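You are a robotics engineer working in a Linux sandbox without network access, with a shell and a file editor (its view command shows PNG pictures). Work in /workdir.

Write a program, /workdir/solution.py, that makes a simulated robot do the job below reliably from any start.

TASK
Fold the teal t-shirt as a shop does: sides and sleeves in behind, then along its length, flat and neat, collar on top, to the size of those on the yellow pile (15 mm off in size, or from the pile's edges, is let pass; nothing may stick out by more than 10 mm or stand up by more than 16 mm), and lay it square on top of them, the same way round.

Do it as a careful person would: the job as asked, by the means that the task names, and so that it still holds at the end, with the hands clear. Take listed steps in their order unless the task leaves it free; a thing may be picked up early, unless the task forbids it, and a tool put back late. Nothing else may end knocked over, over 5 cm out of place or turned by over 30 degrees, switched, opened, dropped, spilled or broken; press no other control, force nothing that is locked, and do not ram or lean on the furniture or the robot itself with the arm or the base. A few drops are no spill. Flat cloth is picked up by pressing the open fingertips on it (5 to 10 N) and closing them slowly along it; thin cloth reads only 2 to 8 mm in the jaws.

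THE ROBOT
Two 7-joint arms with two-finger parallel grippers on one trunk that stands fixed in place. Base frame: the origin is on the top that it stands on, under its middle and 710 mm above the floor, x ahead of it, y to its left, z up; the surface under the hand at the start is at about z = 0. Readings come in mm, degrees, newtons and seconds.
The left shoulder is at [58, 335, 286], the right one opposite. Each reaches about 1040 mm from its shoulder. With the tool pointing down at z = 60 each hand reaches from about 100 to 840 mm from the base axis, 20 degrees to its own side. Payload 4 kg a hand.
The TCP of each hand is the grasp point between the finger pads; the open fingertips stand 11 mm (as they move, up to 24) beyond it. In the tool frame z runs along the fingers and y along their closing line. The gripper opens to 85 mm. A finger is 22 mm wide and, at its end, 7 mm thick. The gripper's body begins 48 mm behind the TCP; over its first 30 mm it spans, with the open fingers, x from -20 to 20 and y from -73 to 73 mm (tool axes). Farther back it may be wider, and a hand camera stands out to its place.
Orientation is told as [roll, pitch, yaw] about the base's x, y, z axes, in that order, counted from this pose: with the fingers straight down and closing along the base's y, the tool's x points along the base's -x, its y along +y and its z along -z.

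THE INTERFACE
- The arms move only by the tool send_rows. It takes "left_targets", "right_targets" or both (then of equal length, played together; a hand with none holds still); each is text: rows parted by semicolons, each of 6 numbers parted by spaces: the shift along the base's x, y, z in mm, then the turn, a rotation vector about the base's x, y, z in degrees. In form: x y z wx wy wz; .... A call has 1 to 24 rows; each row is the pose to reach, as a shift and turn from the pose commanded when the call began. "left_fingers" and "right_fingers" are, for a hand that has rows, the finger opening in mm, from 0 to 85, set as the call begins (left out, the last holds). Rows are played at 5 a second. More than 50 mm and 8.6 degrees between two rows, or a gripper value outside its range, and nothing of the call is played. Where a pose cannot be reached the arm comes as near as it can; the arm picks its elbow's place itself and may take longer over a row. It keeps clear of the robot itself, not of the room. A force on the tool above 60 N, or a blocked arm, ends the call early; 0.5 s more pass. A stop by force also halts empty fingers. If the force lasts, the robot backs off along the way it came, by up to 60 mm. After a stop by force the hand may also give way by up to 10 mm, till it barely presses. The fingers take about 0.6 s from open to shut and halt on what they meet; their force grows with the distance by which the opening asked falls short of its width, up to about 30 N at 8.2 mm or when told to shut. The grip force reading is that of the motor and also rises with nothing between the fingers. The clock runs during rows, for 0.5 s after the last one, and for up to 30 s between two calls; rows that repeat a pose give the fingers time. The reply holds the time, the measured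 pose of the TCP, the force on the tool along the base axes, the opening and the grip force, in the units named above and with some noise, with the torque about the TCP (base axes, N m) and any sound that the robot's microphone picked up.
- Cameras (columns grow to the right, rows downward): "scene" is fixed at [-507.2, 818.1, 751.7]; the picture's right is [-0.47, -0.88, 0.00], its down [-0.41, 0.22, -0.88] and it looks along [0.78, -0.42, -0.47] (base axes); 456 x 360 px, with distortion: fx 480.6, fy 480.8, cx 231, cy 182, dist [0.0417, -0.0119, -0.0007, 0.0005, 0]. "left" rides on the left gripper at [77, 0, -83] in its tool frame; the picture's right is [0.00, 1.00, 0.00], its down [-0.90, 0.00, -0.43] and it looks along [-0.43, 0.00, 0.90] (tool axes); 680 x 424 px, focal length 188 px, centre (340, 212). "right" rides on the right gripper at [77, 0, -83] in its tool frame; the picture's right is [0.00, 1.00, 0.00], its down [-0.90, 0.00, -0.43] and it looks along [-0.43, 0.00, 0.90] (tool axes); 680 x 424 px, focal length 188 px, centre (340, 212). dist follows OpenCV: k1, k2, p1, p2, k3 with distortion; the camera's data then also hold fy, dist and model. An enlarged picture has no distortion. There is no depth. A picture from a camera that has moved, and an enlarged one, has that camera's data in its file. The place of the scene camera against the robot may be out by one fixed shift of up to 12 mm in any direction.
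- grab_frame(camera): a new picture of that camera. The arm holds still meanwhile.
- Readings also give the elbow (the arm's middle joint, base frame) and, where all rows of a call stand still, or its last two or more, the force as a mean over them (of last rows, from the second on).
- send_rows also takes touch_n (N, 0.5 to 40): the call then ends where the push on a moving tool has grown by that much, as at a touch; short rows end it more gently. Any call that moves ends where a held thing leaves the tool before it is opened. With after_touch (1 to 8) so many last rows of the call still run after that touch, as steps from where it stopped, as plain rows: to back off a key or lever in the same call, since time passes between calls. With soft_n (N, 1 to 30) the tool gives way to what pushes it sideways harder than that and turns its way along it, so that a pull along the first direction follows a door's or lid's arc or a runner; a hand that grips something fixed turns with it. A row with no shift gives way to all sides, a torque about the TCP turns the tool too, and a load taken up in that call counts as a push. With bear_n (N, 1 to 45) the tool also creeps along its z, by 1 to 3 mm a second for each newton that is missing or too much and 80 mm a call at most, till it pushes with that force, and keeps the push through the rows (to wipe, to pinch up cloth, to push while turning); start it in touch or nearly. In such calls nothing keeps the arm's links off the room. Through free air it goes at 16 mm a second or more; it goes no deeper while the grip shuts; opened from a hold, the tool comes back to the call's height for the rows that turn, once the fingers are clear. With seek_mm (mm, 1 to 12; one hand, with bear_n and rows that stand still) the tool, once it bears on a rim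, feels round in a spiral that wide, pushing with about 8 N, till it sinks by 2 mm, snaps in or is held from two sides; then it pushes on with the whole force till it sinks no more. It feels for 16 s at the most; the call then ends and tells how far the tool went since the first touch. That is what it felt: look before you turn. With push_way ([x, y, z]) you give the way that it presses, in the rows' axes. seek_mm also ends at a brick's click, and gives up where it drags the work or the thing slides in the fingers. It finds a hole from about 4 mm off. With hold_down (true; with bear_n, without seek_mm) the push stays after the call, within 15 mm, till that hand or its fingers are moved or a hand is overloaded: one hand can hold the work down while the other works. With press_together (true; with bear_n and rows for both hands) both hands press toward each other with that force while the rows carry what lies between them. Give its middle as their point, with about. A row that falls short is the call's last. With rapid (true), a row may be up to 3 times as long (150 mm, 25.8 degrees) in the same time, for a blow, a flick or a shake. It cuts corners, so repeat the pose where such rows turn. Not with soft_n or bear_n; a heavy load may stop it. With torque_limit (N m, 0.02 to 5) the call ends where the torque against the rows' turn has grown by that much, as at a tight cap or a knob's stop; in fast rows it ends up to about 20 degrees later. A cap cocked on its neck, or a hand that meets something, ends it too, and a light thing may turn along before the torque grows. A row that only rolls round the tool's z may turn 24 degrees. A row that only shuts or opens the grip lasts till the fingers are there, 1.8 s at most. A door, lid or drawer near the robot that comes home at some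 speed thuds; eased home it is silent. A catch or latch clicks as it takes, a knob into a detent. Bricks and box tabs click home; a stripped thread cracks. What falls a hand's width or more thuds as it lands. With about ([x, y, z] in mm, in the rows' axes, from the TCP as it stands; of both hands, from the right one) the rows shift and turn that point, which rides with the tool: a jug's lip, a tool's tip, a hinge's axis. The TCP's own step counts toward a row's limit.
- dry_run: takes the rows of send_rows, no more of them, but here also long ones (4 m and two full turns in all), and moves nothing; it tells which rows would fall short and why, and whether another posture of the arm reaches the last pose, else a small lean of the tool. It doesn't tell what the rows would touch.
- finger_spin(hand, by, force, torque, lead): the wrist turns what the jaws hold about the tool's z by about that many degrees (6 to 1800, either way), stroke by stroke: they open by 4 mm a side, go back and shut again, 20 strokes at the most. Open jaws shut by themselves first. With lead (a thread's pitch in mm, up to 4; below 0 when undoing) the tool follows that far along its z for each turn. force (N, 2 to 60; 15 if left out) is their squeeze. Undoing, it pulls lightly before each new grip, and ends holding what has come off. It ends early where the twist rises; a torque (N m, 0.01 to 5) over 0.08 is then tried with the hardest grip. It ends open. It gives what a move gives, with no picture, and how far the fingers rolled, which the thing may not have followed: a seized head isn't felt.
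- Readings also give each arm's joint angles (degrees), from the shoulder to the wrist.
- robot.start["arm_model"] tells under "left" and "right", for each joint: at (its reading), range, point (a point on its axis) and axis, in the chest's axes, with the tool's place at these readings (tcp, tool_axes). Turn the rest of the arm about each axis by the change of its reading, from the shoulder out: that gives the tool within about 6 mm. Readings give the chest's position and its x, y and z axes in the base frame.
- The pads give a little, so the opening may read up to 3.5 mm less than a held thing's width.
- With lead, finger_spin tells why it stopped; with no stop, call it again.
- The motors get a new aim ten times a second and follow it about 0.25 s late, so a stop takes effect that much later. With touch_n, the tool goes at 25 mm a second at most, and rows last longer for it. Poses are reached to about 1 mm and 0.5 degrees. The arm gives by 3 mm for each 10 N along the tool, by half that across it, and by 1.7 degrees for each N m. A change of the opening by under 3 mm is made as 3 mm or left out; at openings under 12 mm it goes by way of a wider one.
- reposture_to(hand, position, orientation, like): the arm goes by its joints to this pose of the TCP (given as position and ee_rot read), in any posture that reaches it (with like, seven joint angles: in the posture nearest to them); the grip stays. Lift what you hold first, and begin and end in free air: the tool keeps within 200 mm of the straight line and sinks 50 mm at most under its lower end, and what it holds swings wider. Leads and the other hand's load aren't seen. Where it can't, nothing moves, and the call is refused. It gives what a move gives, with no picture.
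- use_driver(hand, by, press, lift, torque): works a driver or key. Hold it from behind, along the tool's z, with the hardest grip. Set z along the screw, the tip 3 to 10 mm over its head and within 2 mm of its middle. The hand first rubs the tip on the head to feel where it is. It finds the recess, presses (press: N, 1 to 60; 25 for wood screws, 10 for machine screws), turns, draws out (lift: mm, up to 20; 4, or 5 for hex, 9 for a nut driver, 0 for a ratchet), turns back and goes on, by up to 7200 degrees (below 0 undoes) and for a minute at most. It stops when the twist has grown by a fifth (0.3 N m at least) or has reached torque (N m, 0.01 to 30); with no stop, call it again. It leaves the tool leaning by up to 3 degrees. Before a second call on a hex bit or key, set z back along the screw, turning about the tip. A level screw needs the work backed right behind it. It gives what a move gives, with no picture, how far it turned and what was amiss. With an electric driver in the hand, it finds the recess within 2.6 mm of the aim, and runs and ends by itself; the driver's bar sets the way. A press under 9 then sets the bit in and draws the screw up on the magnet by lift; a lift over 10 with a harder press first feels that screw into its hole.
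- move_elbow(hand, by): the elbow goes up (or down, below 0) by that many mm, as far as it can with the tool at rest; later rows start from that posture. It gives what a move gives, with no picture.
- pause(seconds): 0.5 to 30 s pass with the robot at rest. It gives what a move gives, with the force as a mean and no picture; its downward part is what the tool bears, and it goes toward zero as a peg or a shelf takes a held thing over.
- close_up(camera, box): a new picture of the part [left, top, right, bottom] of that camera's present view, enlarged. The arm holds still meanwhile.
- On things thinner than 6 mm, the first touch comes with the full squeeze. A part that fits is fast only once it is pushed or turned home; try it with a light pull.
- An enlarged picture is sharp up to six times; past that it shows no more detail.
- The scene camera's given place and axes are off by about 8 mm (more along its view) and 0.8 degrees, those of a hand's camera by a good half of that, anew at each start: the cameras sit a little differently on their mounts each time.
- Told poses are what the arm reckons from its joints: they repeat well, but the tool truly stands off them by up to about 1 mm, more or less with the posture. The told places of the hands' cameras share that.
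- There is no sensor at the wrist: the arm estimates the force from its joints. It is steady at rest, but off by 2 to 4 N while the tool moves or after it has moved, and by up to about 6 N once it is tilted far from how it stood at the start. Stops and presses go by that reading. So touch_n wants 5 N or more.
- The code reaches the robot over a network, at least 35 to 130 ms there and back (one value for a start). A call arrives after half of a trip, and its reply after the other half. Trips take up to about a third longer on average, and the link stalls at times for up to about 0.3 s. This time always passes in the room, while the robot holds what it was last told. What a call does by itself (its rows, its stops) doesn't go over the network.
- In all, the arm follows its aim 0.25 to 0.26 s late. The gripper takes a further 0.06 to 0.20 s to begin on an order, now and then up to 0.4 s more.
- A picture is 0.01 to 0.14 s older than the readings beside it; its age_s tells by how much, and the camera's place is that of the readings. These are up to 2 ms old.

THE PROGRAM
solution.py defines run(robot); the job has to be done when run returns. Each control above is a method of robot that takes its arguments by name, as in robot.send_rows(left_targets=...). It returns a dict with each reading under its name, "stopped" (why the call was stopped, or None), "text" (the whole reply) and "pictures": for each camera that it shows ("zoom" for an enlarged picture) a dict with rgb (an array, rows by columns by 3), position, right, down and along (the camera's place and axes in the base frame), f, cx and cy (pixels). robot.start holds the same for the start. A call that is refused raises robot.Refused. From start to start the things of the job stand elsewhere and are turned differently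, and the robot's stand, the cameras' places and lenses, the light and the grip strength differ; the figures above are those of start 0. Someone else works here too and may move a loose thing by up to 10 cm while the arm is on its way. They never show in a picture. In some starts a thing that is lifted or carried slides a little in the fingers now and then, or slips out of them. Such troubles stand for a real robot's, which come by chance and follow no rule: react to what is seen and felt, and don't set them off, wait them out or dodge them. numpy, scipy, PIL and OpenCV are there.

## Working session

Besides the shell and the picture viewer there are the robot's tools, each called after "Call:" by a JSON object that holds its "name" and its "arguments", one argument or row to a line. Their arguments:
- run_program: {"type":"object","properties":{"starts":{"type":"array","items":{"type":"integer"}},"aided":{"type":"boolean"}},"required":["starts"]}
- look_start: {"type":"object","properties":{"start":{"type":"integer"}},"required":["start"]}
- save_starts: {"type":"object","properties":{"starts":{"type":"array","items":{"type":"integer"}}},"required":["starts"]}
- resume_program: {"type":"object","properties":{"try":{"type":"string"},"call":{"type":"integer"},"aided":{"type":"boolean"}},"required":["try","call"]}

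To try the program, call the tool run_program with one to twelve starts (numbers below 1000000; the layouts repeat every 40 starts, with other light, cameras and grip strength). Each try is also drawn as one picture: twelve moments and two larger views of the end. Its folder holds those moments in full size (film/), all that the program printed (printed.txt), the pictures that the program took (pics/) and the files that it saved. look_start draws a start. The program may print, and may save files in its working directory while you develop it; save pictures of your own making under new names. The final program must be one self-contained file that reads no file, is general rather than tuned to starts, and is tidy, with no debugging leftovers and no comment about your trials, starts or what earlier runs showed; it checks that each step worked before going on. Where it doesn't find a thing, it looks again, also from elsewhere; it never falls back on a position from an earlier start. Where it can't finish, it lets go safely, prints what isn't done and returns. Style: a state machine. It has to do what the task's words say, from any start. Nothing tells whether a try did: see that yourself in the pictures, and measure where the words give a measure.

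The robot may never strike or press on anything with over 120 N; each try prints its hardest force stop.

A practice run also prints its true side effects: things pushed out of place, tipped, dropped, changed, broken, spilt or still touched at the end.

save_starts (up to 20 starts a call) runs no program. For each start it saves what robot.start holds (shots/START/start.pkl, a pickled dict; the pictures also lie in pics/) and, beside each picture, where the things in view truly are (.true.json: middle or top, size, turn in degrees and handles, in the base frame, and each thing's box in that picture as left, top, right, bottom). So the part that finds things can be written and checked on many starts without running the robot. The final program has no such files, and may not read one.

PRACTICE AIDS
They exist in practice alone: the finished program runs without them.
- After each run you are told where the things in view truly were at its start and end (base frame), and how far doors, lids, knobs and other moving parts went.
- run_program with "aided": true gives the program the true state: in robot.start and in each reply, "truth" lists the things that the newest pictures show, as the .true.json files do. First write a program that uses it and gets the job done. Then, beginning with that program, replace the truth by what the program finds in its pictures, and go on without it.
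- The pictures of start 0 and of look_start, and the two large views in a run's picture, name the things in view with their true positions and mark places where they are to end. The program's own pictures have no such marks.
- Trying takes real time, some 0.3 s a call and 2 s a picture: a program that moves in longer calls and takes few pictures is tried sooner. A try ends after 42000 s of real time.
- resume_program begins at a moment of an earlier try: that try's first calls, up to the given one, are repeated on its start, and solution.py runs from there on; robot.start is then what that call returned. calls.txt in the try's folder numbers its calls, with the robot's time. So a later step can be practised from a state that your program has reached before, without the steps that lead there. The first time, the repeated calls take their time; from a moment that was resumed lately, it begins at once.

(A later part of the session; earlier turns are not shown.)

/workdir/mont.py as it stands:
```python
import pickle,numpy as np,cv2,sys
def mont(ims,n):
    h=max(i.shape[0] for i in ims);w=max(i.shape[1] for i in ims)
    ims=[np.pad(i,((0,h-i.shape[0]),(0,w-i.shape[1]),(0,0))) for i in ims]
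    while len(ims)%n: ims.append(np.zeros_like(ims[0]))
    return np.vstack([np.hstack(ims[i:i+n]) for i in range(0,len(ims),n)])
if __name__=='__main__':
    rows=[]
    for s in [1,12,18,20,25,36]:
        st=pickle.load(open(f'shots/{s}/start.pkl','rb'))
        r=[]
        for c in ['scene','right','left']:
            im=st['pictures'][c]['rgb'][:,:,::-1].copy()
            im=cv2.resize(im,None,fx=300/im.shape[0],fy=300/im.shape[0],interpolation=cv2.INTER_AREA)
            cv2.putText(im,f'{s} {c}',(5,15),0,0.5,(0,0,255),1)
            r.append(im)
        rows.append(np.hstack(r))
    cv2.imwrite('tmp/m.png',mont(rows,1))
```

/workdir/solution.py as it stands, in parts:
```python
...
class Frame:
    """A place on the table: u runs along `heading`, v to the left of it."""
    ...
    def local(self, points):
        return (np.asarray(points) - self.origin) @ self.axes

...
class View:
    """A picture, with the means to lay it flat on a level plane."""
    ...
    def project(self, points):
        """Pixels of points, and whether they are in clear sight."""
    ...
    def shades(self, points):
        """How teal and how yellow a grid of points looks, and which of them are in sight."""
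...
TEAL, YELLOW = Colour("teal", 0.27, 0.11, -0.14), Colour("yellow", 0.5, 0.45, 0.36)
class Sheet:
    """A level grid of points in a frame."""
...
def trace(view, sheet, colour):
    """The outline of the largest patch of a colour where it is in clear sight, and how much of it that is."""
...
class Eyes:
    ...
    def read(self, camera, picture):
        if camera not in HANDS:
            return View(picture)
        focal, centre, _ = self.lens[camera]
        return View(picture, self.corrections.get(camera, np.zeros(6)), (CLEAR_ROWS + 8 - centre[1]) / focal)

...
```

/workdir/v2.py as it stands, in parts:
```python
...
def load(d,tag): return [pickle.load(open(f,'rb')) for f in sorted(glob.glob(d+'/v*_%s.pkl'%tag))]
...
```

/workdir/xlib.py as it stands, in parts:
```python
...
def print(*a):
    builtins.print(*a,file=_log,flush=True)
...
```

View /workdir/tmp/m.png

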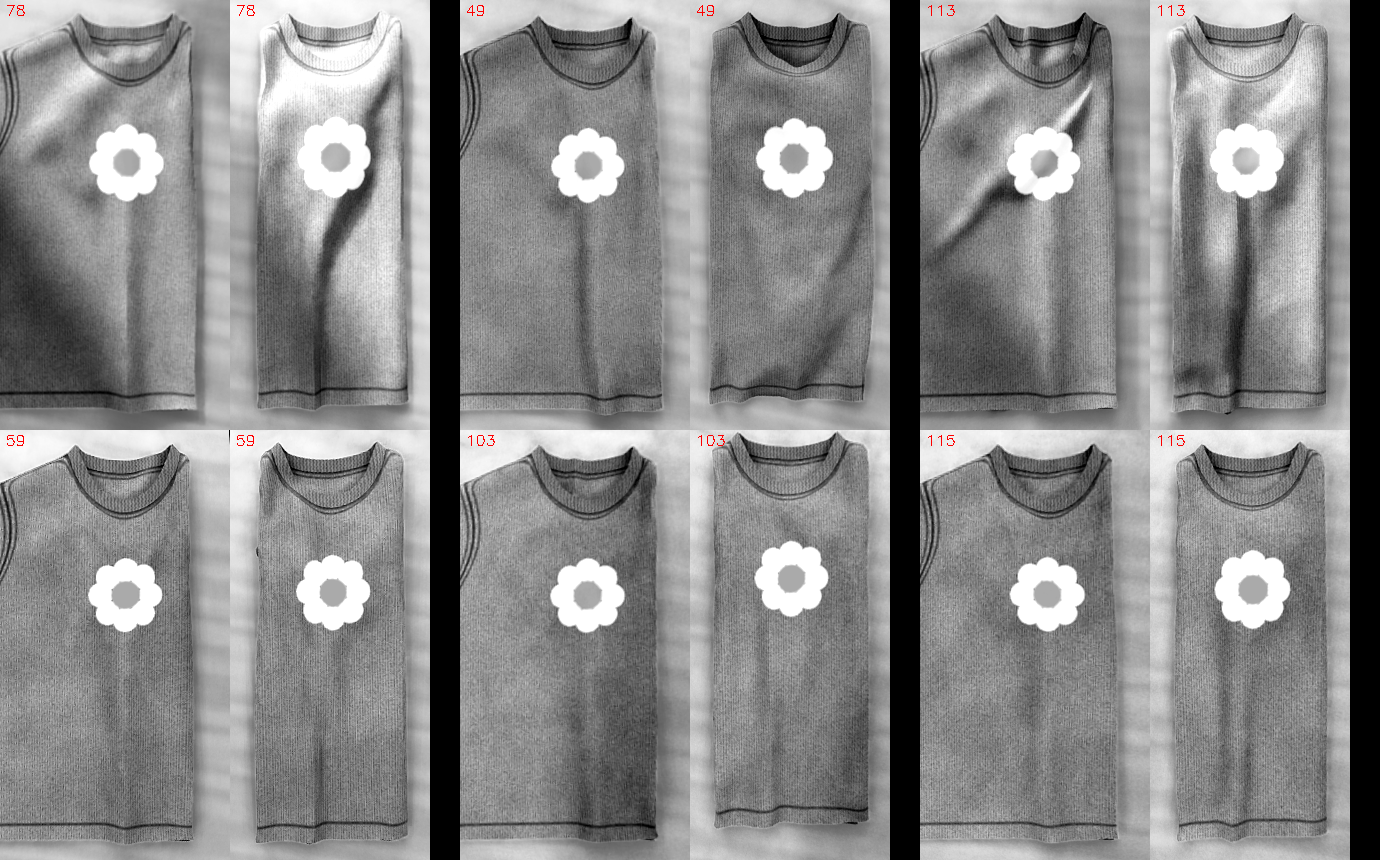

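```bash
cd /workdir; python - <<'E' 2>&1 | tail -32
import sys,glob,re,ast,pickle
from v2 import load
exec(open('solution.py').read())
for d in sorted(glob.glob('runs/02[01]*')):
    R=load(d,'check_shirt');Z=load(d,'check_shirtz');f=Frame(*load(d,'measure_pile')[-1]['shirt']);out=[]
    for r,cs in ((R[-1],(230-212)/188),(Z[-1],np.inf)):
        v=View(r['pic'],r['corr'],cs);sh=Sheet(f,(-60,-150),(460,150),9,1.5);o,seen=trace(v,sh,TEAL);p=f.local(o)
        out.append('seen %.2f u %4.0f %4.0f hem %4.0f'%(seen,p[:,0].min(),p[:,0].max(),np.median(p[(p[:,0]<35)&(abs(p[:,1])<55),0])))
    print(d[5:],len(R),*out,sep=' | ')
    if d.endswith('103'):
        v=View(R[-1]['pic'],R[-1]['corr'],(230-212)/188);o,_=trace(v,sh,TEAL);im=R[-1]['pic']['rgb'][:,:,::-1].copy();im=cv2.resize(im,None,fx=2,fy=2)
        for x in v.project(o)[0]: cv2.circle(im,tuple((2*x+.5).astype(int)),1,(0,0,255),-1)
        cv2.imwrite('tmp/m.png',im[:560,200:1200])
E
```

```text
020_start17 | 2 | seen 1.00 u    0  395 hem    6 | seen 1.00 u   -0  397 hem    5
020_start2 | 3 | seen 0.91 u    3  394 hem    7 | seen 0.92 u    3  396 hem    6
020_start35 | 2 | seen 1.00 u    3  394 hem    9 | seen 1.00 u    3  397 hem    8
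020_start46 | 2 | seen 1.00 u   -0  395 hem    4 | seen 1.00 u   -2  396 hem    3
020_start49 | 4 | seen 0.79 u    9  394 hem   14 | seen 0.81 u    8  396 hem   13
020_start60 | 2 | seen 1.00 u    3  395 hem    6 | seen 0.99 u    1  396 hem    6
020_start61 | 2 | seen 1.00 u   -0  395 hem    3 | seen 1.00 u   -2  396 hem    3
020_start63 | 2 | seen 1.00 u    3  396 hem    6 | seen 1.00 u    1  398 hem    6
020_start73 | 2 | seen 0.98 u   -1  395 hem    3 | seen 1.00 u   -3  396 hem    2
020_start76 | 2 | seen 0.98 u    1  394 hem    5 | seen 0.99 u    1  394 hem    5
020_start87 | 2 | seen 1.00 u   -0  395 hem    4 | seen 1.00 u   -2  396 hem    4
020_start94 | 2 | seen 1.00 u    2  394 hem    6 | seen 1.00 u    2  396 hem    6
021_start100 | 2 | seen 0.99 u   -6  394 hem   -2 | seen 0.99 u   -6  394 hem   -2
021_start101 | 2 | seen 1.00 u   -0  396 hem    4 | seen 1.00 u   -2  396 hem    4
021_start103 | 2 | seen 0.85 u   13  393 hem   18 | seen 0.86 u   13  406 hem   18
021_start113 | 2 | seen 1.00 u   -0  394 hem    4 | seen 1.00 u   -2  394 hem    4
021_start115 | 2 | seen 0.95 u   -0  395 hem    6 | seen 0.95 u   -0  396 hem    5
021_start116 | 2 | seen 0.97 u    3  395 hem    7 | seen 0.97 u    3  396 hem    7
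021_start45 | 2 | seen 0.97 u    1  394 hem    6 | seen 0.97 u   -0  396 hem    5
021_start56 | 2 | seen 1.00 u   -0  394 hem    2 | seen 1.00 u   -2  396 hem    1
021_start59 | 2 | seen 1.00 u   -2  395 hem    3 | seen 1.00 u   -2  396 hem    3
021_start78 | 2 | seen 1.00 u    1  394 hem    7 | seen 1.00 u    1  398 hem    7
021_start86 | 2 | seen 1.00 u   -0  396 hem    3 | seen 1.00 u   -2  396 hem    2
021_start89 | 2 | seen 0.98 u    1  394 hem    4 | seen 0.99 u   -0  396 hem    4
```

View /workdir/tmp/m.png

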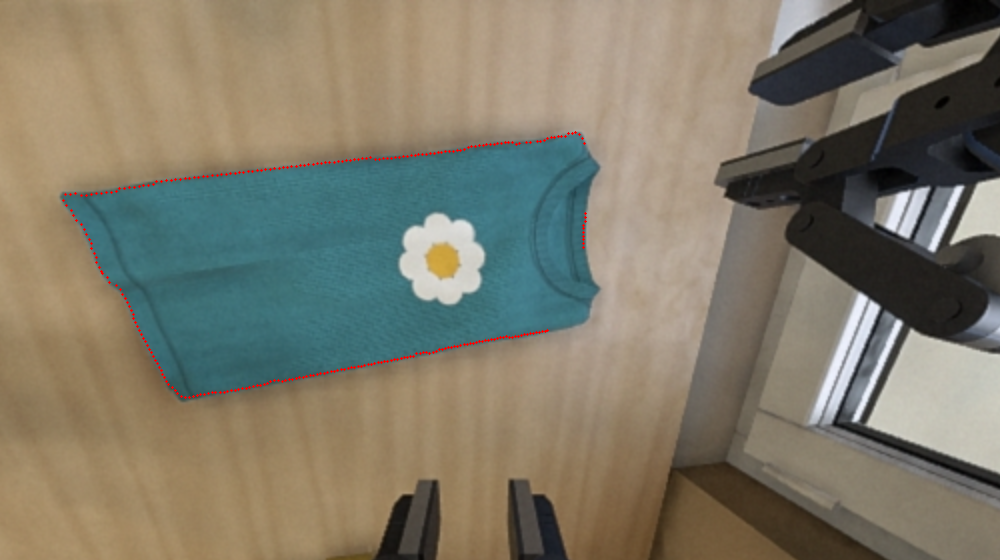

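```bash
cd /workdir; cat > ring.py <<'E'
import sys,glob,re,ast,pickle
from v2 import load,mont
exec(open('solution.py').read())
rows=[];ims=[]
for d in sorted(glob.glob('runs/01[056]*')+glob.glob('runs/02[01]*')):
    for f in sorted(glob.glob(d+'/v*.pkl')):
        tag=f.split('/')[-1][4:-4]
        if tag not in ('measure_shirt','check_shirt','check_packet','find_pile','measure_pile'): continue
        r=pickle.load(open(f,'rb'))
        if r['hand']=='scene' or 'corr' not in r: continue
        v=View(r['pic'],r['corr'],18/188)
        try:
            if 'shirt' in tag: sh,col=Sheet(Frame(*r['shirt']),(-130,-370),(530,370),5,2),TEAL
            else: sh,col=Sheet(Frame(*r['pile']),(-100,-200),(300,200),45,2),TEAL if 'packet' in tag else YELLOW
        except Exception: continue
        s=v.shades(sh.points);l,n=ndimage.label(ndimage.binary_opening(s['seen']&(s[col.name]>col.edge),iterations=2))
        if not n: continue
        p=l==1+np.argmax(ndimage.sum(s[col.name]>col.sure,l,range(1,n+1)));p=ndimage.binary_fill_holes(p)
        ring=ndimage.binary_dilation(p,iterations=5)&~ndimage.binary_dilation(p,iterations=3)&s['seen']
        t=s['teal'][ring]
        if len(t)>50: rows.append((np.mean(t>-.14),np.mean(t>-.08),np.median(t),f,r,v.project(sh.points[ring])[0],t))
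print(len(rows),np.percentile([r[2] for r in rows],[0,5,50,95,100]).round(2))
rows.sort(key=lambda r:-r[0])
for a,b,m,f,r,px,t in rows[:12]:
    print('%.2f %.2f %.2f'%(a,b,m),f[5:]);im=r['pic']['rgb'][:,:,::-1].copy()
    for x,k in zip(px,t):
        if k>-.14: im[int(x[1]),int(x[0])]=(0,0,255) if k>-.08 else (255,0,255)
    c=px.mean(0).astype(int);x0=int(np.clip(c[0]-170,0,340));ims.append(im[:240,x0:x0+340])
cv2.imwrite('tmp/m.png',mont(ims,4))
E
python ring.py 2>&1 | tail -14
```

```text
356 [-0.46 -0.4  -0.32 -0.25 -0.21]
0.28 0.06 -0.31 020_start73/v17_check_packet.pkl
0.27 0.12 -0.28 016_start81/v13_check_shirt.pkl
0.27 0.14 -0.28 016_start81/v17_check_shirt.pkl
0.26 0.13 -0.34 020_start49/v20_check_packet.pkl
0.26 0.00 -0.21 020_start49/v09_check_shirt.pkl
0.25 0.00 -0.21 020_start49/v11_check_shirt.pkl
0.22 0.00 -0.21 020_start49/v13_check_shirt.pkl
0.21 0.01 -0.34 020_start17/v16_check_packet.pkl
0.20 0.13 -0.22 016_start81/v15_check_shirt.pkl
0.20 0.03 -0.31 020_start73/v19_check_packet.pkl
0.19 0.04 -0.32 021_start56/v17_check_packet.pkl
0.19 0.00 -0.22 020_start49/v00_measure_shirt.pkl
```

View /workdir/tmp/m.png

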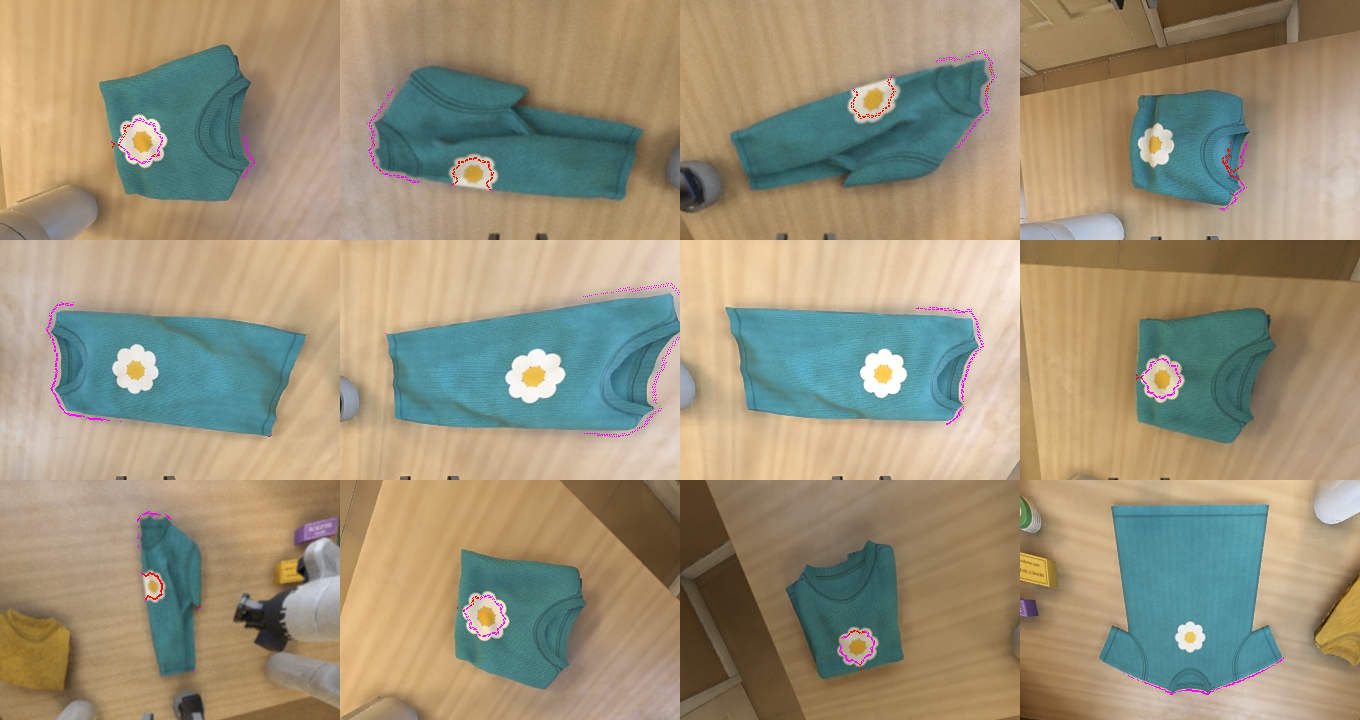

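```bash
cd /workdir; cat > hue.py <<'E'
import sys,glob,re,ast,pickle
from v2 import load,mont
exec(open('solution.py').read())
T=[];Y=[]
def raw(v,pts):
    px,seen=v.project(pts);c=cv2.remap(v.rgb,px.astype('f4'),None,1)[seen];r,g,b=c.T;l=(r+g+b)/3+8
    return ((g+b)/2-r)/l,(g-b)/l,(r-g)/l,l
for d in sorted(glob.glob('runs/01[056]*')+glob.glob('runs/02[01]*')):
    try: sf=Frame(*load(d,'fold_first_side')[0]['shirt']) if load(d,'fold_first_side') else Frame(*load(d,'measure_shirt')[-1]['shirt']);pf=Frame(*load(d,'measure_pile')[-1]['pile'])
    except Exception: continue
    for r in load(d,'measure_shirt')[:1]:
        v=View(r['pic']);a=np.hstack([raw(v,Sheet(sf,lo,hi,3,3).points) for lo,hi in (((30,-120),(220,120)),((260,60),(320,160)),((260,-160),(320,-60)))])
        T.append((*np.percentile(a[0],[1,50,99]),*np.percentile(a[1],[1,50,99]),np.median(a[3]),int(d.split('start')[1])))
    for r in load(d,'measure_pile')[-1:]:
        a=raw(View(r['pic']),Sheet(pf,(25,-65),(140,65),41,2).points)
        Y.append((*np.percentile(a[1],[1,50,99]),*np.percentile(a[2],[1,50,99]),np.median(a[3]),int(d.split('start')[1])))
np.set_printoptions(precision=2,suppress=True,linewidth=150)
for A in (np.array(T),np.array(Y)):
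    print(len(A));print(np.percentile(A[:,:7],[0,5,50,95,100],axis=0));print('std',A.std(0)[:7])
E
python hue.py 2>&1 | tail -16
```

```text
48
[[ -0.09   0.37   0.39  -0.11  -0.09  -0.07  83.45]
 [ -0.06   0.4    0.43  -0.09  -0.06  -0.02  88.54]
 [  0.29   0.45   0.48  -0.01   0.02   0.05 107.39]
 [  0.46   0.52   0.55   0.04   0.07   0.11 142.41]
 [  0.48   0.53   0.55   0.06   0.08   0.14 158.52]]
std [ 0.16  0.04  0.04  0.04  0.04  0.04 16.73]
48
[[  0.52   0.59   0.63   0.2    0.22   0.24  88.29]
 [  0.54   0.59   0.63   0.23   0.27   0.3  100.9 ]
 [  0.57   0.63   0.67   0.3    0.34   0.36 126.54]
 [  0.6    0.66   0.7    0.37   0.4    0.44 173.74]
 [  0.61   0.67   0.7    0.42   0.45   0.48 181.81]]
std [ 0.02  0.02  0.02  0.05  0.04  0.05 21.02]
```

```bash
cd /workdir; ls; wc -l src/*; cat build.sh; cat ed.py
```

```text
an.py
an2.py
big.py
build.sh
e1.py
e2.py
e3.py
e4.py
e5.py
ed.py
ev.py
exps
hm.py
hm4.py
hue.py
jw.py
kin.py
lay.py
log.txt
lv.py
mall.sh
mk.sh
mock0.py
mock1.py
mock2.py
mont.py
msum.py
om.py
ortho.py
ov.py
pics
pm.py
pv.py
q.py
rep.py
rep2.py
ring.py
rolls.py
rp.py
runs
sc.py
sel.py
shots
solution.py
src
src_011
src_016
src_020
st.py
start0
t.py
tips.py
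tmp
tp.py
tp2.py
tq.py
tr.py
ts.py
tv.py
v2.py
vw.py
xlib.py
   86 src/a_geometry.py
  106 src/b_arms.py
  125 src/c_plan.py
  187 src/d_rig.py
   96 src/dev1.py
   11 src/dev2.py
   71 src/dev3.py
    4 src/dev4.py
   62 src/dev5.py
   80 src/devbase.py
   71 src/e_eyes.py
  195 src/e_see.py
   74 src/f_folds.py
  354 src/g_job.py
 1522 total
#!/bin/bash
# build.sh LAST...  -> solution.py
cd /workdir/src; cat a_geometry.py b_arms.py c_plan.py d_rig.py e_see.py e_eyes.py f_folds.py "$@" > ../solution.py
def sub(path, old, new, count=1):
    path='/workdir/src/'+path; s=open(path).read(); assert old in s, (path, old[:60]); open(path,'w').write(s.replace(old,new,count))
def between(path, a, b, new):
    path='/workdir/src/'+path; s=open(path).read(); i=s.index(a); j=s.index(b,i) if b else len(s); open(path,'w').write(s[:i]+new+s[j:])
```

```bash
cd /workdir; cat src/f_folds.py src/g_job.py
```

```text
# ---------------------------------------------------------------- the strokes

HOVER = 125.0
HEM_GRIP, SHOULDER_GRIP = 22.0, 345.0
# Where the side folds are pinched, from the middle line, at the hem and at the shoulder.
# The strip is narrower than the pile, because it spreads again while it hangs from the hands.
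FIRST_LINE, SECOND_LINE = np.array([72.5, 66.5]), np.array([80.5, 77.0])
# The grips' way in the second side fold: (outward shift, height at the shoulder, height at the hem).
# They rise in an arc about the first crease, which so stays on the table.
SECOND_WAY = [(-12, 25, 25), (-12, 80, 80), (-44, 140, 140), (-92, 174, 168), (-140, 168, 146),
              (-120, 132, 100), (-50, 72, 42), (23, 14, 10), (37, 5, 5)]
# The length fold is pinched this far from the hem, through the side flaps, so that they stay shut.
LENGTH_LINE, LENGTH_SPAN = 199.0, 94.0
# The jaws' opening and the push for a pinch, and how thick the cloth lies there.
SIDE_PINCH, LENGTH_PINCH = (30, 7, 5), (52, 10, 9)
# Ways of the grips over the pile, as (distance from its crease edge, height), each with its price.
# The best begins well beyond the collar edge: both halves are drawn up over it and come to lie taut.
LAYING_END = [(150, 103), (92, 62), (31, 16), (20, 9)]
LAYING_WAYS = [([(252, 205), (248, 165), (205, 135), *LAYING_END], 0.0),
               ([(232, 205), (230, 168), (200, 138), *LAYING_END], 2.5),
               ([(218, 205), (218, 170), (196, 140), *LAYING_END], 6.0),
               ([(205, 205), (205, 175), (190, 145), *LAYING_END], 10.0)]


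def first_way(drag):
    """The grips' way in the first side fold, which draws the shirt along by about `drag`."""
    return [(-12, 25, 25), (min(-12, drag - 140), 155, 155), (drag - 212, 196, 192), (drag - 198, 162, 158),
            (drag - 105, 52, 48), (drag - 12, 8, 8), (drag, 5, 5)]


def side_stroke(shirt, side, line, way):
    """Pinch the shirt along a line on one side of its middle and lay that side under."""
    taper = bearing((SHOULDER_GRIP - HEM_GRIP, side * (line[1] - line[0])))
    crease = shirt.moved((HEM_GRIP + SHOULDER_GRIP) / 2, side * line.mean(), 90 + 90 * side + taper)
    top = int(np.argmax([point[1] for point in way]))
    stages = np.interp(range(len(way)), [-1, top, top + 1, len(way) - 1], [0, 1, 2, 3])
    keys = [(crease, HOVER, 0, 0), (crease, 0, 0, 0)]
    keys += [(crease.moved(0, -out), (shoulder + hem) / 2, side * (hem - shoulder), stage)
             for (out, shoulder, hem), stage in zip(way, stages)]
    return Stroke(SHOULDER_GRIP - HEM_GRIP, [*keys, (keys[-1][0], HOVER, 0, 3)])


def length_stroke(strip, pile, way):
    """Pinch the strip across its middle, carry it over the pile and lay its hem half under."""
    crease = strip.moved(LENGTH_LINE, 0, -90)
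    heights = [height for _, height in way]
    stages = np.interp(heights, [heights[-1], heights[0]], [3, 2])
    laying = [(pile.moved(u, 0, -90), PILE_TOP + height, 0, stage) for (u, height), stage in zip(way, stages)]
    keys = [(crease, HOVER, 0, 0), (crease, 0, 0, 0), (crease.moved(0, 8), 28, 0, 0.1),
            (crease.moved(0, 25), laying[0][1], 0, 1), *laying, (laying[-1][0], PILE_TOP + 90, 0, 3)]
    return Stroke(LENGTH_SPAN, keys, swing=4)


def push_stroke(pile, direction, distance):
    """Push the pile at its foot with both open fingertips, along one of its axes."""
    depth = (PILE_HIGH - PILE_LOW)[direction // 90 % 2] / 2
    contact = pile.moved(PILE_MIDDLE, 0, direction).moved(-depth - FINGER_WIDTH / 2, 0)
    keys = [(-28, HOVER), (-28, 5), (distance, 5), (distance - 25, 8), (distance - 30, HOVER)]
    return Stroke(0, [(contact.moved(u, 0), z, 0, 0) for u, z in keys], pitch=-20, reach=OPEN_REACH)


def pushed(pile, direction, distance):
    return pile.moved(*(turn(UP, direction) @ X_AXIS * distance)[:2])


def is_free(pile, strip, room):
    """Whether the pile would stand clear of the shirt, the post and the arms' feet, inside the work's room."""
    box = joined(*[[(PILE_LOW[0], PILE_HIGH[1]), PILE_HIGH]] * 2)
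    feet = np.array([POST[0, 0], *room.feet])
    corners = pile.box(PILE_LOW, PILE_HIGH)
    return (distances(pile.local(feet), box).min() > 70 and distances(strip.local(corners), STRIP).min() > 25
            and distances(pile.local(strip.at(*STRIP.T)), box).min() > 25 and room.depth(corners).min() > 50)


# ---------------------------------------------------------------- the job

TABLE = Frame((0, 0), 0), (-450, -750), (1000, 1000)
# Spots of the table to look at for a thing that the first pictures do not show.
SURVEY = [(400, 0), (330, 420), (330, -420), (120, 600), (120, -600), (-60, 170), (-60, -170), (650, 250),
          (650, -250)]
MOST_SETBACKS = 8
EASY_COST, SLIDE_PRICE = 11.0, 3.0
EDGE_TOLERANCE = 15.0


class Job:
    """The state machine: each state is a method that returns the next one."""

    def __init__(self, robot):
        self.rig = Rig(robot)
        self.eyes, self.planner = Eyes(self.rig), Planner(self.rig.chains)
        self.views = [self.eyes.read(*item) for item in robot.start["pictures"].items()]
        self.known = {"hands": ([self.rig.pose(hand)[0] for hand in HANDS], 110),
                      "elbows": ([np.array(robot.start[hand + "_elbow"]) for hand in HANDS], 62)}
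        self.shirt = self.pile = self.pile_home = self.plan = self.slide = self.doubted = None
        self.lookers, self.side, self.folds = HANDS, 1, 0
        self.may_slide, self.laid = True, False
        self.after_setback, self.undone = self.find_shirt, "the teal shirt is not folded"

    def run(self):
        state, setbacks = self.find_shirt, 0
        while state:
            try:
                state = state()
            except Setback as setback:
                print(f"{state.__name__}: {setback}")
                setbacks += 1
                self.let_go_safely()
                if setbacks < MOST_SETBACKS:
                    state = self.after_setback
                else:
                    state = self.return_pile if setbacks < MOST_SETBACKS + 2 else None
        if self.pile_home:
            print("Not done: the yellow pile is not back in its place.")
        print(f"Not done: {self.undone}." if self.undone else "The teal shirt lies folded on the yellow pile.")

    @property
    def room(self):
        return Room(self.rig.chains, self.known.values())

    @property
    def forms(self):
        """The shirt's outline after no, one and two side folds."""
        return [SHIRT, HALF_FOLDED[self.side], STRIP]

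    # ---- finding things

    def look(self, points, hands=HANDS, unlike=(), favour=40):
        hand, yaw = self.eyes.face(points, self.room, hands, unlike, favour)
        self.views.append(self.eyes.take(hand))
        return self.views[-1], hand, yaw

    def search(self, colour, shape, z):
        """Find a shape in the pictures so far, or else in new ones from elsewhere."""
        sheet, spots = Sheet(*TABLE, z, 6), list(SURVEY)
        while True:
            frame, share, _ = best_match(evidence(self.views, sheet, colour), sheet, shape)
            if share > 0.6:
                return frame
            if not spots:
                self.views = []
                raise Setback(f"the {colour.name} cloth is not in sight")
            if share > 0.15:
                spots.sort(key=lambda spot: np.linalg.norm(frame.origin[:2] - spot))
            self.look(Frame(spots.pop(0), 0).box((-130, -130), (130, 130), z), favour=8)

    def find_shirt(self):
        self.shirt = self.search(TEAL, SHIRT, 3)
        self.known["shirt"] = self.shirt.at(*SHIRT.T), 120
        return self.measure_shirt

    def measure_shirt(self):
        """Two looks from opposite sides give the flat shirt's place and the camera's seat on its mount."""
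        sightings, hands, yaws = [], self.lookers, []
        for _ in range(2):
            view, hand, yaw = self.look(self.shirt.at(*surround(SHIRT, 15), 3), hands, yaws)
            outline, _ = trace(view, Sheet(self.shirt, (-130, -370), (530, 370), 3, 1.5), TEAL)
            shirt, share = fit_shape(outline, self.shirt, SHIRT)
            if share < 0.45 or (sightings and shift_between(shirt, self.shirt, SHIRT) > 35):
                self.views = [view]
                raise Setback("the shirt is not where it was seen")
            sightings.append((view, outline))
            self.shirt, hands, yaws = shirt, [hand], [yaw]
        self.eyes.corrections[hand], self.shirt = calibrate(sightings, self.shirt)
        self.known["shirt"] = self.shirt.at(*SHIRT.T), 130
        return self.find_pile

    def find_pile(self):
        """Place the pile; the camera that sees it best is calibrated while the shirt still lies flat."""
        self.pile = self.pile or self.search(YELLOW, PILE, PILE_RIM)
        hand = self.locate_pile(favour=8)
        if hand not in self.eyes.corrections:
            self.lookers = [hand]
            return self.measure_shirt
        self.after_setback = self.check_shirt
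        return self.fold_first_side

    def locate_pile(self, favour=40):
        """Measure the top shirt of the pile, following it if it has been moved; tells which hand looked."""
        for attempt in range(4):
            middle = self.pile.moved(PILE_MIDDLE, 0)
            self.known[f"pile {len(self.known)}"] = self.pile.box(PILE_LOW, PILE_HIGH), 150
            view, hand, _ = self.look(middle.box((-125, -125), (125, 125), PILE_TOP), favour=favour)
            outline, seen = trace(view, Sheet(middle, (-260, -260), (260, 260), PILE_RIM, 1.5), YELLOW)
            if len(outline) > 30:
                self.pile, share = fit_pile(outline, middle.heading)
                if share > 0.7 and seen > 0.7 and np.linalg.norm(middle.local(self.pile.at(PILE_MIDDLE, 0))) < 30:
                    return hand
            if attempt or len(outline) <= 30:
                self.views = [view]
                self.pile = self.search(YELLOW, PILE, PILE_RIM)
        raise Setback("the yellow pile cannot be made out")

    def new_place(self, frame, shape, colour, z):
        """Where a shape has been moved to, as both hands see it from where they are; None if it lies at `frame`."""
        sheet, parts = Sheet(frame, shape.min(0) - 130, shape.max(0) + 130, z, 2), []
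        for view in map(self.eyes.take, HANDS):
            points, _ = trace(view, sheet, colour)
            parts.append(points[np.linalg.norm(points - view.eye, axis=1) < 2 * (view.eye[2] - z)])
        outline = np.vstack(parts)
        if len(outline) < 50:
            return None
        found, _ = fit_shape(outline, frame, shape)
        before, after = (np.mean(np.abs(distances(place.local(outline), shape)) > 14) for place in (frame, found))
        moved = before > 0.5 or (before - after > 0.14 and shift_between(found, frame, shape) > 18)
        return found if moved else None

    def check_shirt(self):
        """Look at the shirt, tell how far it is folded, and go on from there."""
        yaws = []
        for _ in range(3):
            view, _, yaw = self.look(self.shirt.at(*surround(self.forms[self.folds], 35), 8), unlike=yaws)
            outline, seen = trace(view, Sheet(self.shirt, (-200, -420), (600, 420), 3 + 3 * self.folds, 1.5), TEAL)
            if len(outline) < 30:
                self.views = [view]
                self.shirt = self.search(TEAL, self.forms[self.folds], 6)
                continue
            sheet = Sheet(self.shirt, (-200, -420), (600, 420), 6, 5)
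            votes = evidence([view], sheet, TEAL)
            matches = [best_match(votes, sheet, form, range(-40, 41, 4)) for form in self.forms]
            self.folds = int(np.argmax([overlap for _, _, overlap in matches]))
            frame, _, overlap = matches[self.folds]
            self.shirt, _ = fit_shape(outline, frame, self.forms[self.folds])
            self.known[f"shirt {self.folds}"] = self.shirt.at(*self.forms[self.folds].T), 110
            if seen > 0.85:
                break
            yaws.append(yaw)
        if seen < 0.5:
            raise Setback("the shirt cannot be made out")
        if overlap < 0.7:
            raise Setback("the shirt lies in a heap")
        if self.folds == 0:
            return self.fold_first_side
        if self.folds == 1:
            open_half = outline[self.side * self.shirt.local(outline)[:, 1] < 20]
            self.shirt, _ = fit_shape(open_half, self.shirt, SHIRT)
            return self.fold_second_side
        offset, slope = np.mean([edge_line(self.shirt.local(outline), side, 20, 350) for side in (-1, 1)], 0)
        strip = self.shirt.moved(0, offset, bearing((1, slope)))
        self.shirt = strip.moved(strip.local(outline)[:, 0].max() - STRIP_LENGTH, 0)
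        return self.measure_pile

    def measure_pile(self):
        self.locate_pile()
        return self.fold_onto_pile

    # ---- handling the cloth

    def reach(self, plan):
        """Bring the hands to where a plan begins."""
        if plan.trouble > MOST_TROUBLE:
            raise Setback("the work is out of the arms' reach")
        goals = {hand: track[0] for hand, track in plan.joints.items()}
        if len(goals) == 1:
            (hand, track), = plan.joints.items()
            goals.update(self.rig.aside(hand, self.rig.chains[hand].limbs(track)[0], self.room))
        self.rig.travel(*self.rig.route(goals, self.room))
        self.plan = plan

    def grip(self, plan, opening, force, thickness):
        """Pinch the cloth with both hands, if it still lies where it was seen."""
        rig, shape = self.rig, self.forms[self.folds]
        self.reach(plan)
        down = {hand: poses[-1] for hand, poses in plan.between(0, 1).items()}
        rig.play({hand: [(position + 50 * UP, axes)] for hand, (position, axes) in down.items()}, opening)
        seen_twice = self.doubted and shift_between(self.doubted, self.shirt, shape) < 10
        if not seen_twice and self.new_place(self.shirt, shape, TEAL, 3 + 3 * self.folds):
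            self.doubted = self.shirt
            raise Setback("the shirt has been moved")
        for attempt in range(3):
            empty = [hand for hand in HANDS if hand not in rig.holding]
            if attempt:
                rig.shift(empty, 12 * UP, opening)
                rig.set_fingers(empty, opening + 8 * attempt)
            rig.play({hand: [(down[hand][0] + thickness * UP, down[hand][1])] for hand in empty})
            rig.pinch(empty, min(force + 2 * attempt, 10))
            if len(rig.holding) == 2:
                return rig.play(plan.between(1, 2), step=30)
        raise Setback("the fingers do not catch the cloth")

    def let_go(self, opening):
        self.rig.set_fingers(self.plan.poses, opening)
        self.rig.draw_back(self.plan.poses)
        self.rig.play({hand: poses[-1:] for hand, poses in self.plan.poses.items()})
        self.plan = None

    def let_go_safely(self):
        """Go back along a stroke that was broken off, put the cloth down and lift the hands clear."""
        rig, plan, self.plan = self.rig, self.plan, None
        if not plan:
            return
        hands, lifted = list(plan.poses), plan.stroke.key_rows[2]
        row = int(np.argmin(sum(np.linalg.norm([pose[0] - rig.aim[hand][0] for pose in poses], axis=1)
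                                for hand, poses in plan.poses.items())))
        back = {hand: poses[lifted:row][::-1] for hand, poses in plan.poses.items()}
        steps = [lambda: rig.play(back, step=30)] if rig.holding and row > lifted else []
        steps += [lambda: rig.set_fingers(hands, 40), lambda: rig.draw_back(hands),
                  lambda: rig.shift(hands, UP * max(20, 170 - min(rig.aim[hand][0][2] for hand in hands)))]
        for step in steps:
            try:
                step()
            except Setback as setback:
                print(f"while letting go: {setback}")

    # ---- folding

    def fold_side(self, plan):
        self.grip(plan, *SIDE_PINCH)
        self.rig.play(plan.between(2, -2), step=30)
        self.let_go(24)
        self.folds += 1

    def fold_first_side(self):
        """Choose the side, and how far to draw the shirt, so that both side folds are within reach."""
        options = []
        away = -int(np.sign(self.shirt.local(self.pile.origin)[1]))
        for side, drag in ((away, 37), (away, 100), (away, 150), (-away, 37)):
            after = self.shirt.moved(0, side * (drag + 8))
            plans = [self.planner.plan(stroke, self.room) for stroke in (
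                side_stroke(self.shirt, side, FIRST_LINE, first_way(drag)),
                side_stroke(after, -side, SECOND_LINE, SECOND_WAY))]
            options.append((plans[0].cost + plans[1].cost + drag / 60, side, after, plans[0]))
            if min(option[0] for option in options) < 2.5 + drag / 60:
                break
        _, self.side, after, plan = min(options, key=lambda option: option[0])
        self.fold_side(plan)
        self.shirt = after
        return self.check_shirt

    def fold_second_side(self):
        self.fold_side(self.planner.plan(side_stroke(self.shirt, -self.side, SECOND_LINE, SECOND_WAY), self.room))
        self.shirt = self.shirt.moved(0, -self.side * 52)
        return self.check_shirt

    def plan_laying(self):
        """The cost, the plan and the way of the best laying that is within reach."""
        options = []
        for way, price in LAYING_WAYS:
            plan = self.planner.plan(length_stroke(self.shirt, self.pile, way), self.room)
            options.append((plan.cost + price, plan, way))
            if plan.trouble < 0.5:
                break
        return min(options, key=lambda option: option[0])

    def fold_onto_pile(self):
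        """Lift the strip at the length fold, carry it over the pile and lay it down there."""
        cost, plan, way = self.plan_laying()
        if cost > EASY_COST and self.may_slide:
            self.may_slide, self.slide = False, self.best_slide(cost - SLIDE_PRICE)
            if self.slide:
                return self.slide_pile
        self.grip(plan, *LENGTH_PINCH)
        self.rig.play(plan.between(2, 4), step=30)
        pile = self.new_place(self.pile, PILE, YELLOW, PILE_RIM)
        if pile:
            self.pile, stroke = pile, length_stroke(self.shirt, pile, way)
            self.plan = plan = Plan(self.planner, stroke, plan.style, plan.numbers, self.room)
            self.rig.play({hand: poses[-1:] for hand, poses in plan.between(3, 4).items()}, step=15)
        self.rig.play(plan.between(4, -2), step=30)
        self.laid, self.after_setback = True, self.check_packet
        self.undone = "the folded shirt has not been checked"
        self.let_go(30)
        return self.check_packet

    def check_packet(self):
        """Measure the folded shirt's edges against the pile's."""
        yaws = []
        for _ in range(3):
            view, _, yaw = self.look(self.pile.box(PILE_LOW - 28, PILE_HIGH + 28, PACKET_TOP), unlike=yaws)
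            outline, seen = trace(view, Sheet(self.pile, (-150, -250), (350, 250), PACKET_TOP, 1), TEAL)
            if seen > 0.6:
                break
            yaws.append(yaw)
        if len(outline) < 30:
            self.undone = "the folded shirt is not on the pile"
            return self.return_pile
        points = self.pile.local(outline)[:, :2]
        error = np.abs([PILE_LOW - points.min(0), points.max(0) - PILE_HIGH]).max()
        self.undone = None if error < EDGE_TOLERANCE else f"the folded shirt is {error:.0f} mm off the pile's edges"
        return self.return_pile

    # ---- bringing the pile within reach of both hands

    def push(self, plan):
        self.rig.set_fingers(plan.poses, 85)
        self.rig.play(plan.between(0, 2), step=25, touch_n=25)
        self.rig.play(plan.between(2, -1))
        self.plan = None

    def best_slide(self, limit):
        """The push, with the pile's new place, that makes the laying easiest, if any costs less than `limit`."""
        best = None
        for direction, distance in itertools.product((0, 90, 180, 270), (90, 150)):
            pile = pushed(self.pile, direction, distance)
            if not is_free(pile, self.shirt, self.room):
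                continue
            plans = [self.planner.plan(stroke, self.room) for stroke in (
                push_stroke(self.pile, direction, distance), length_stroke(self.shirt, pile, LAYING_WAYS[0][0]),
                push_stroke(pile, (direction + 180) % 360, distance))]
            cost = sum(plan.cost for plan in plans)
            if cost < limit:
                best, limit = (plans[0], pile), cost
        return best

    def slide_pile(self):
        plan, pile = self.slide
        self.reach(plan)
        self.pile_home = self.pile
        self.push(plan)
        self.pile = pile
        return self.measure_pile

    def return_pile(self):
        if not self.pile_home:
            return None
        way = self.pile.local(self.pile_home.at(PILE_MIDDLE, 0)) - (PILE_MIDDLE, 0, 0)
        direction, distance = int(round(bearing(way) / 90)) % 4 * 90, np.abs(way).max()
        plan = self.planner.plan(push_stroke(self.pile, direction, distance), self.room)
        self.reach(plan)
        self.push(plan)
        self.pile, self.pile_home = pushed(self.pile, direction, distance), None
        return self.check_packet if self.laid else None


def run(robot):
    Job(robot).run()
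```

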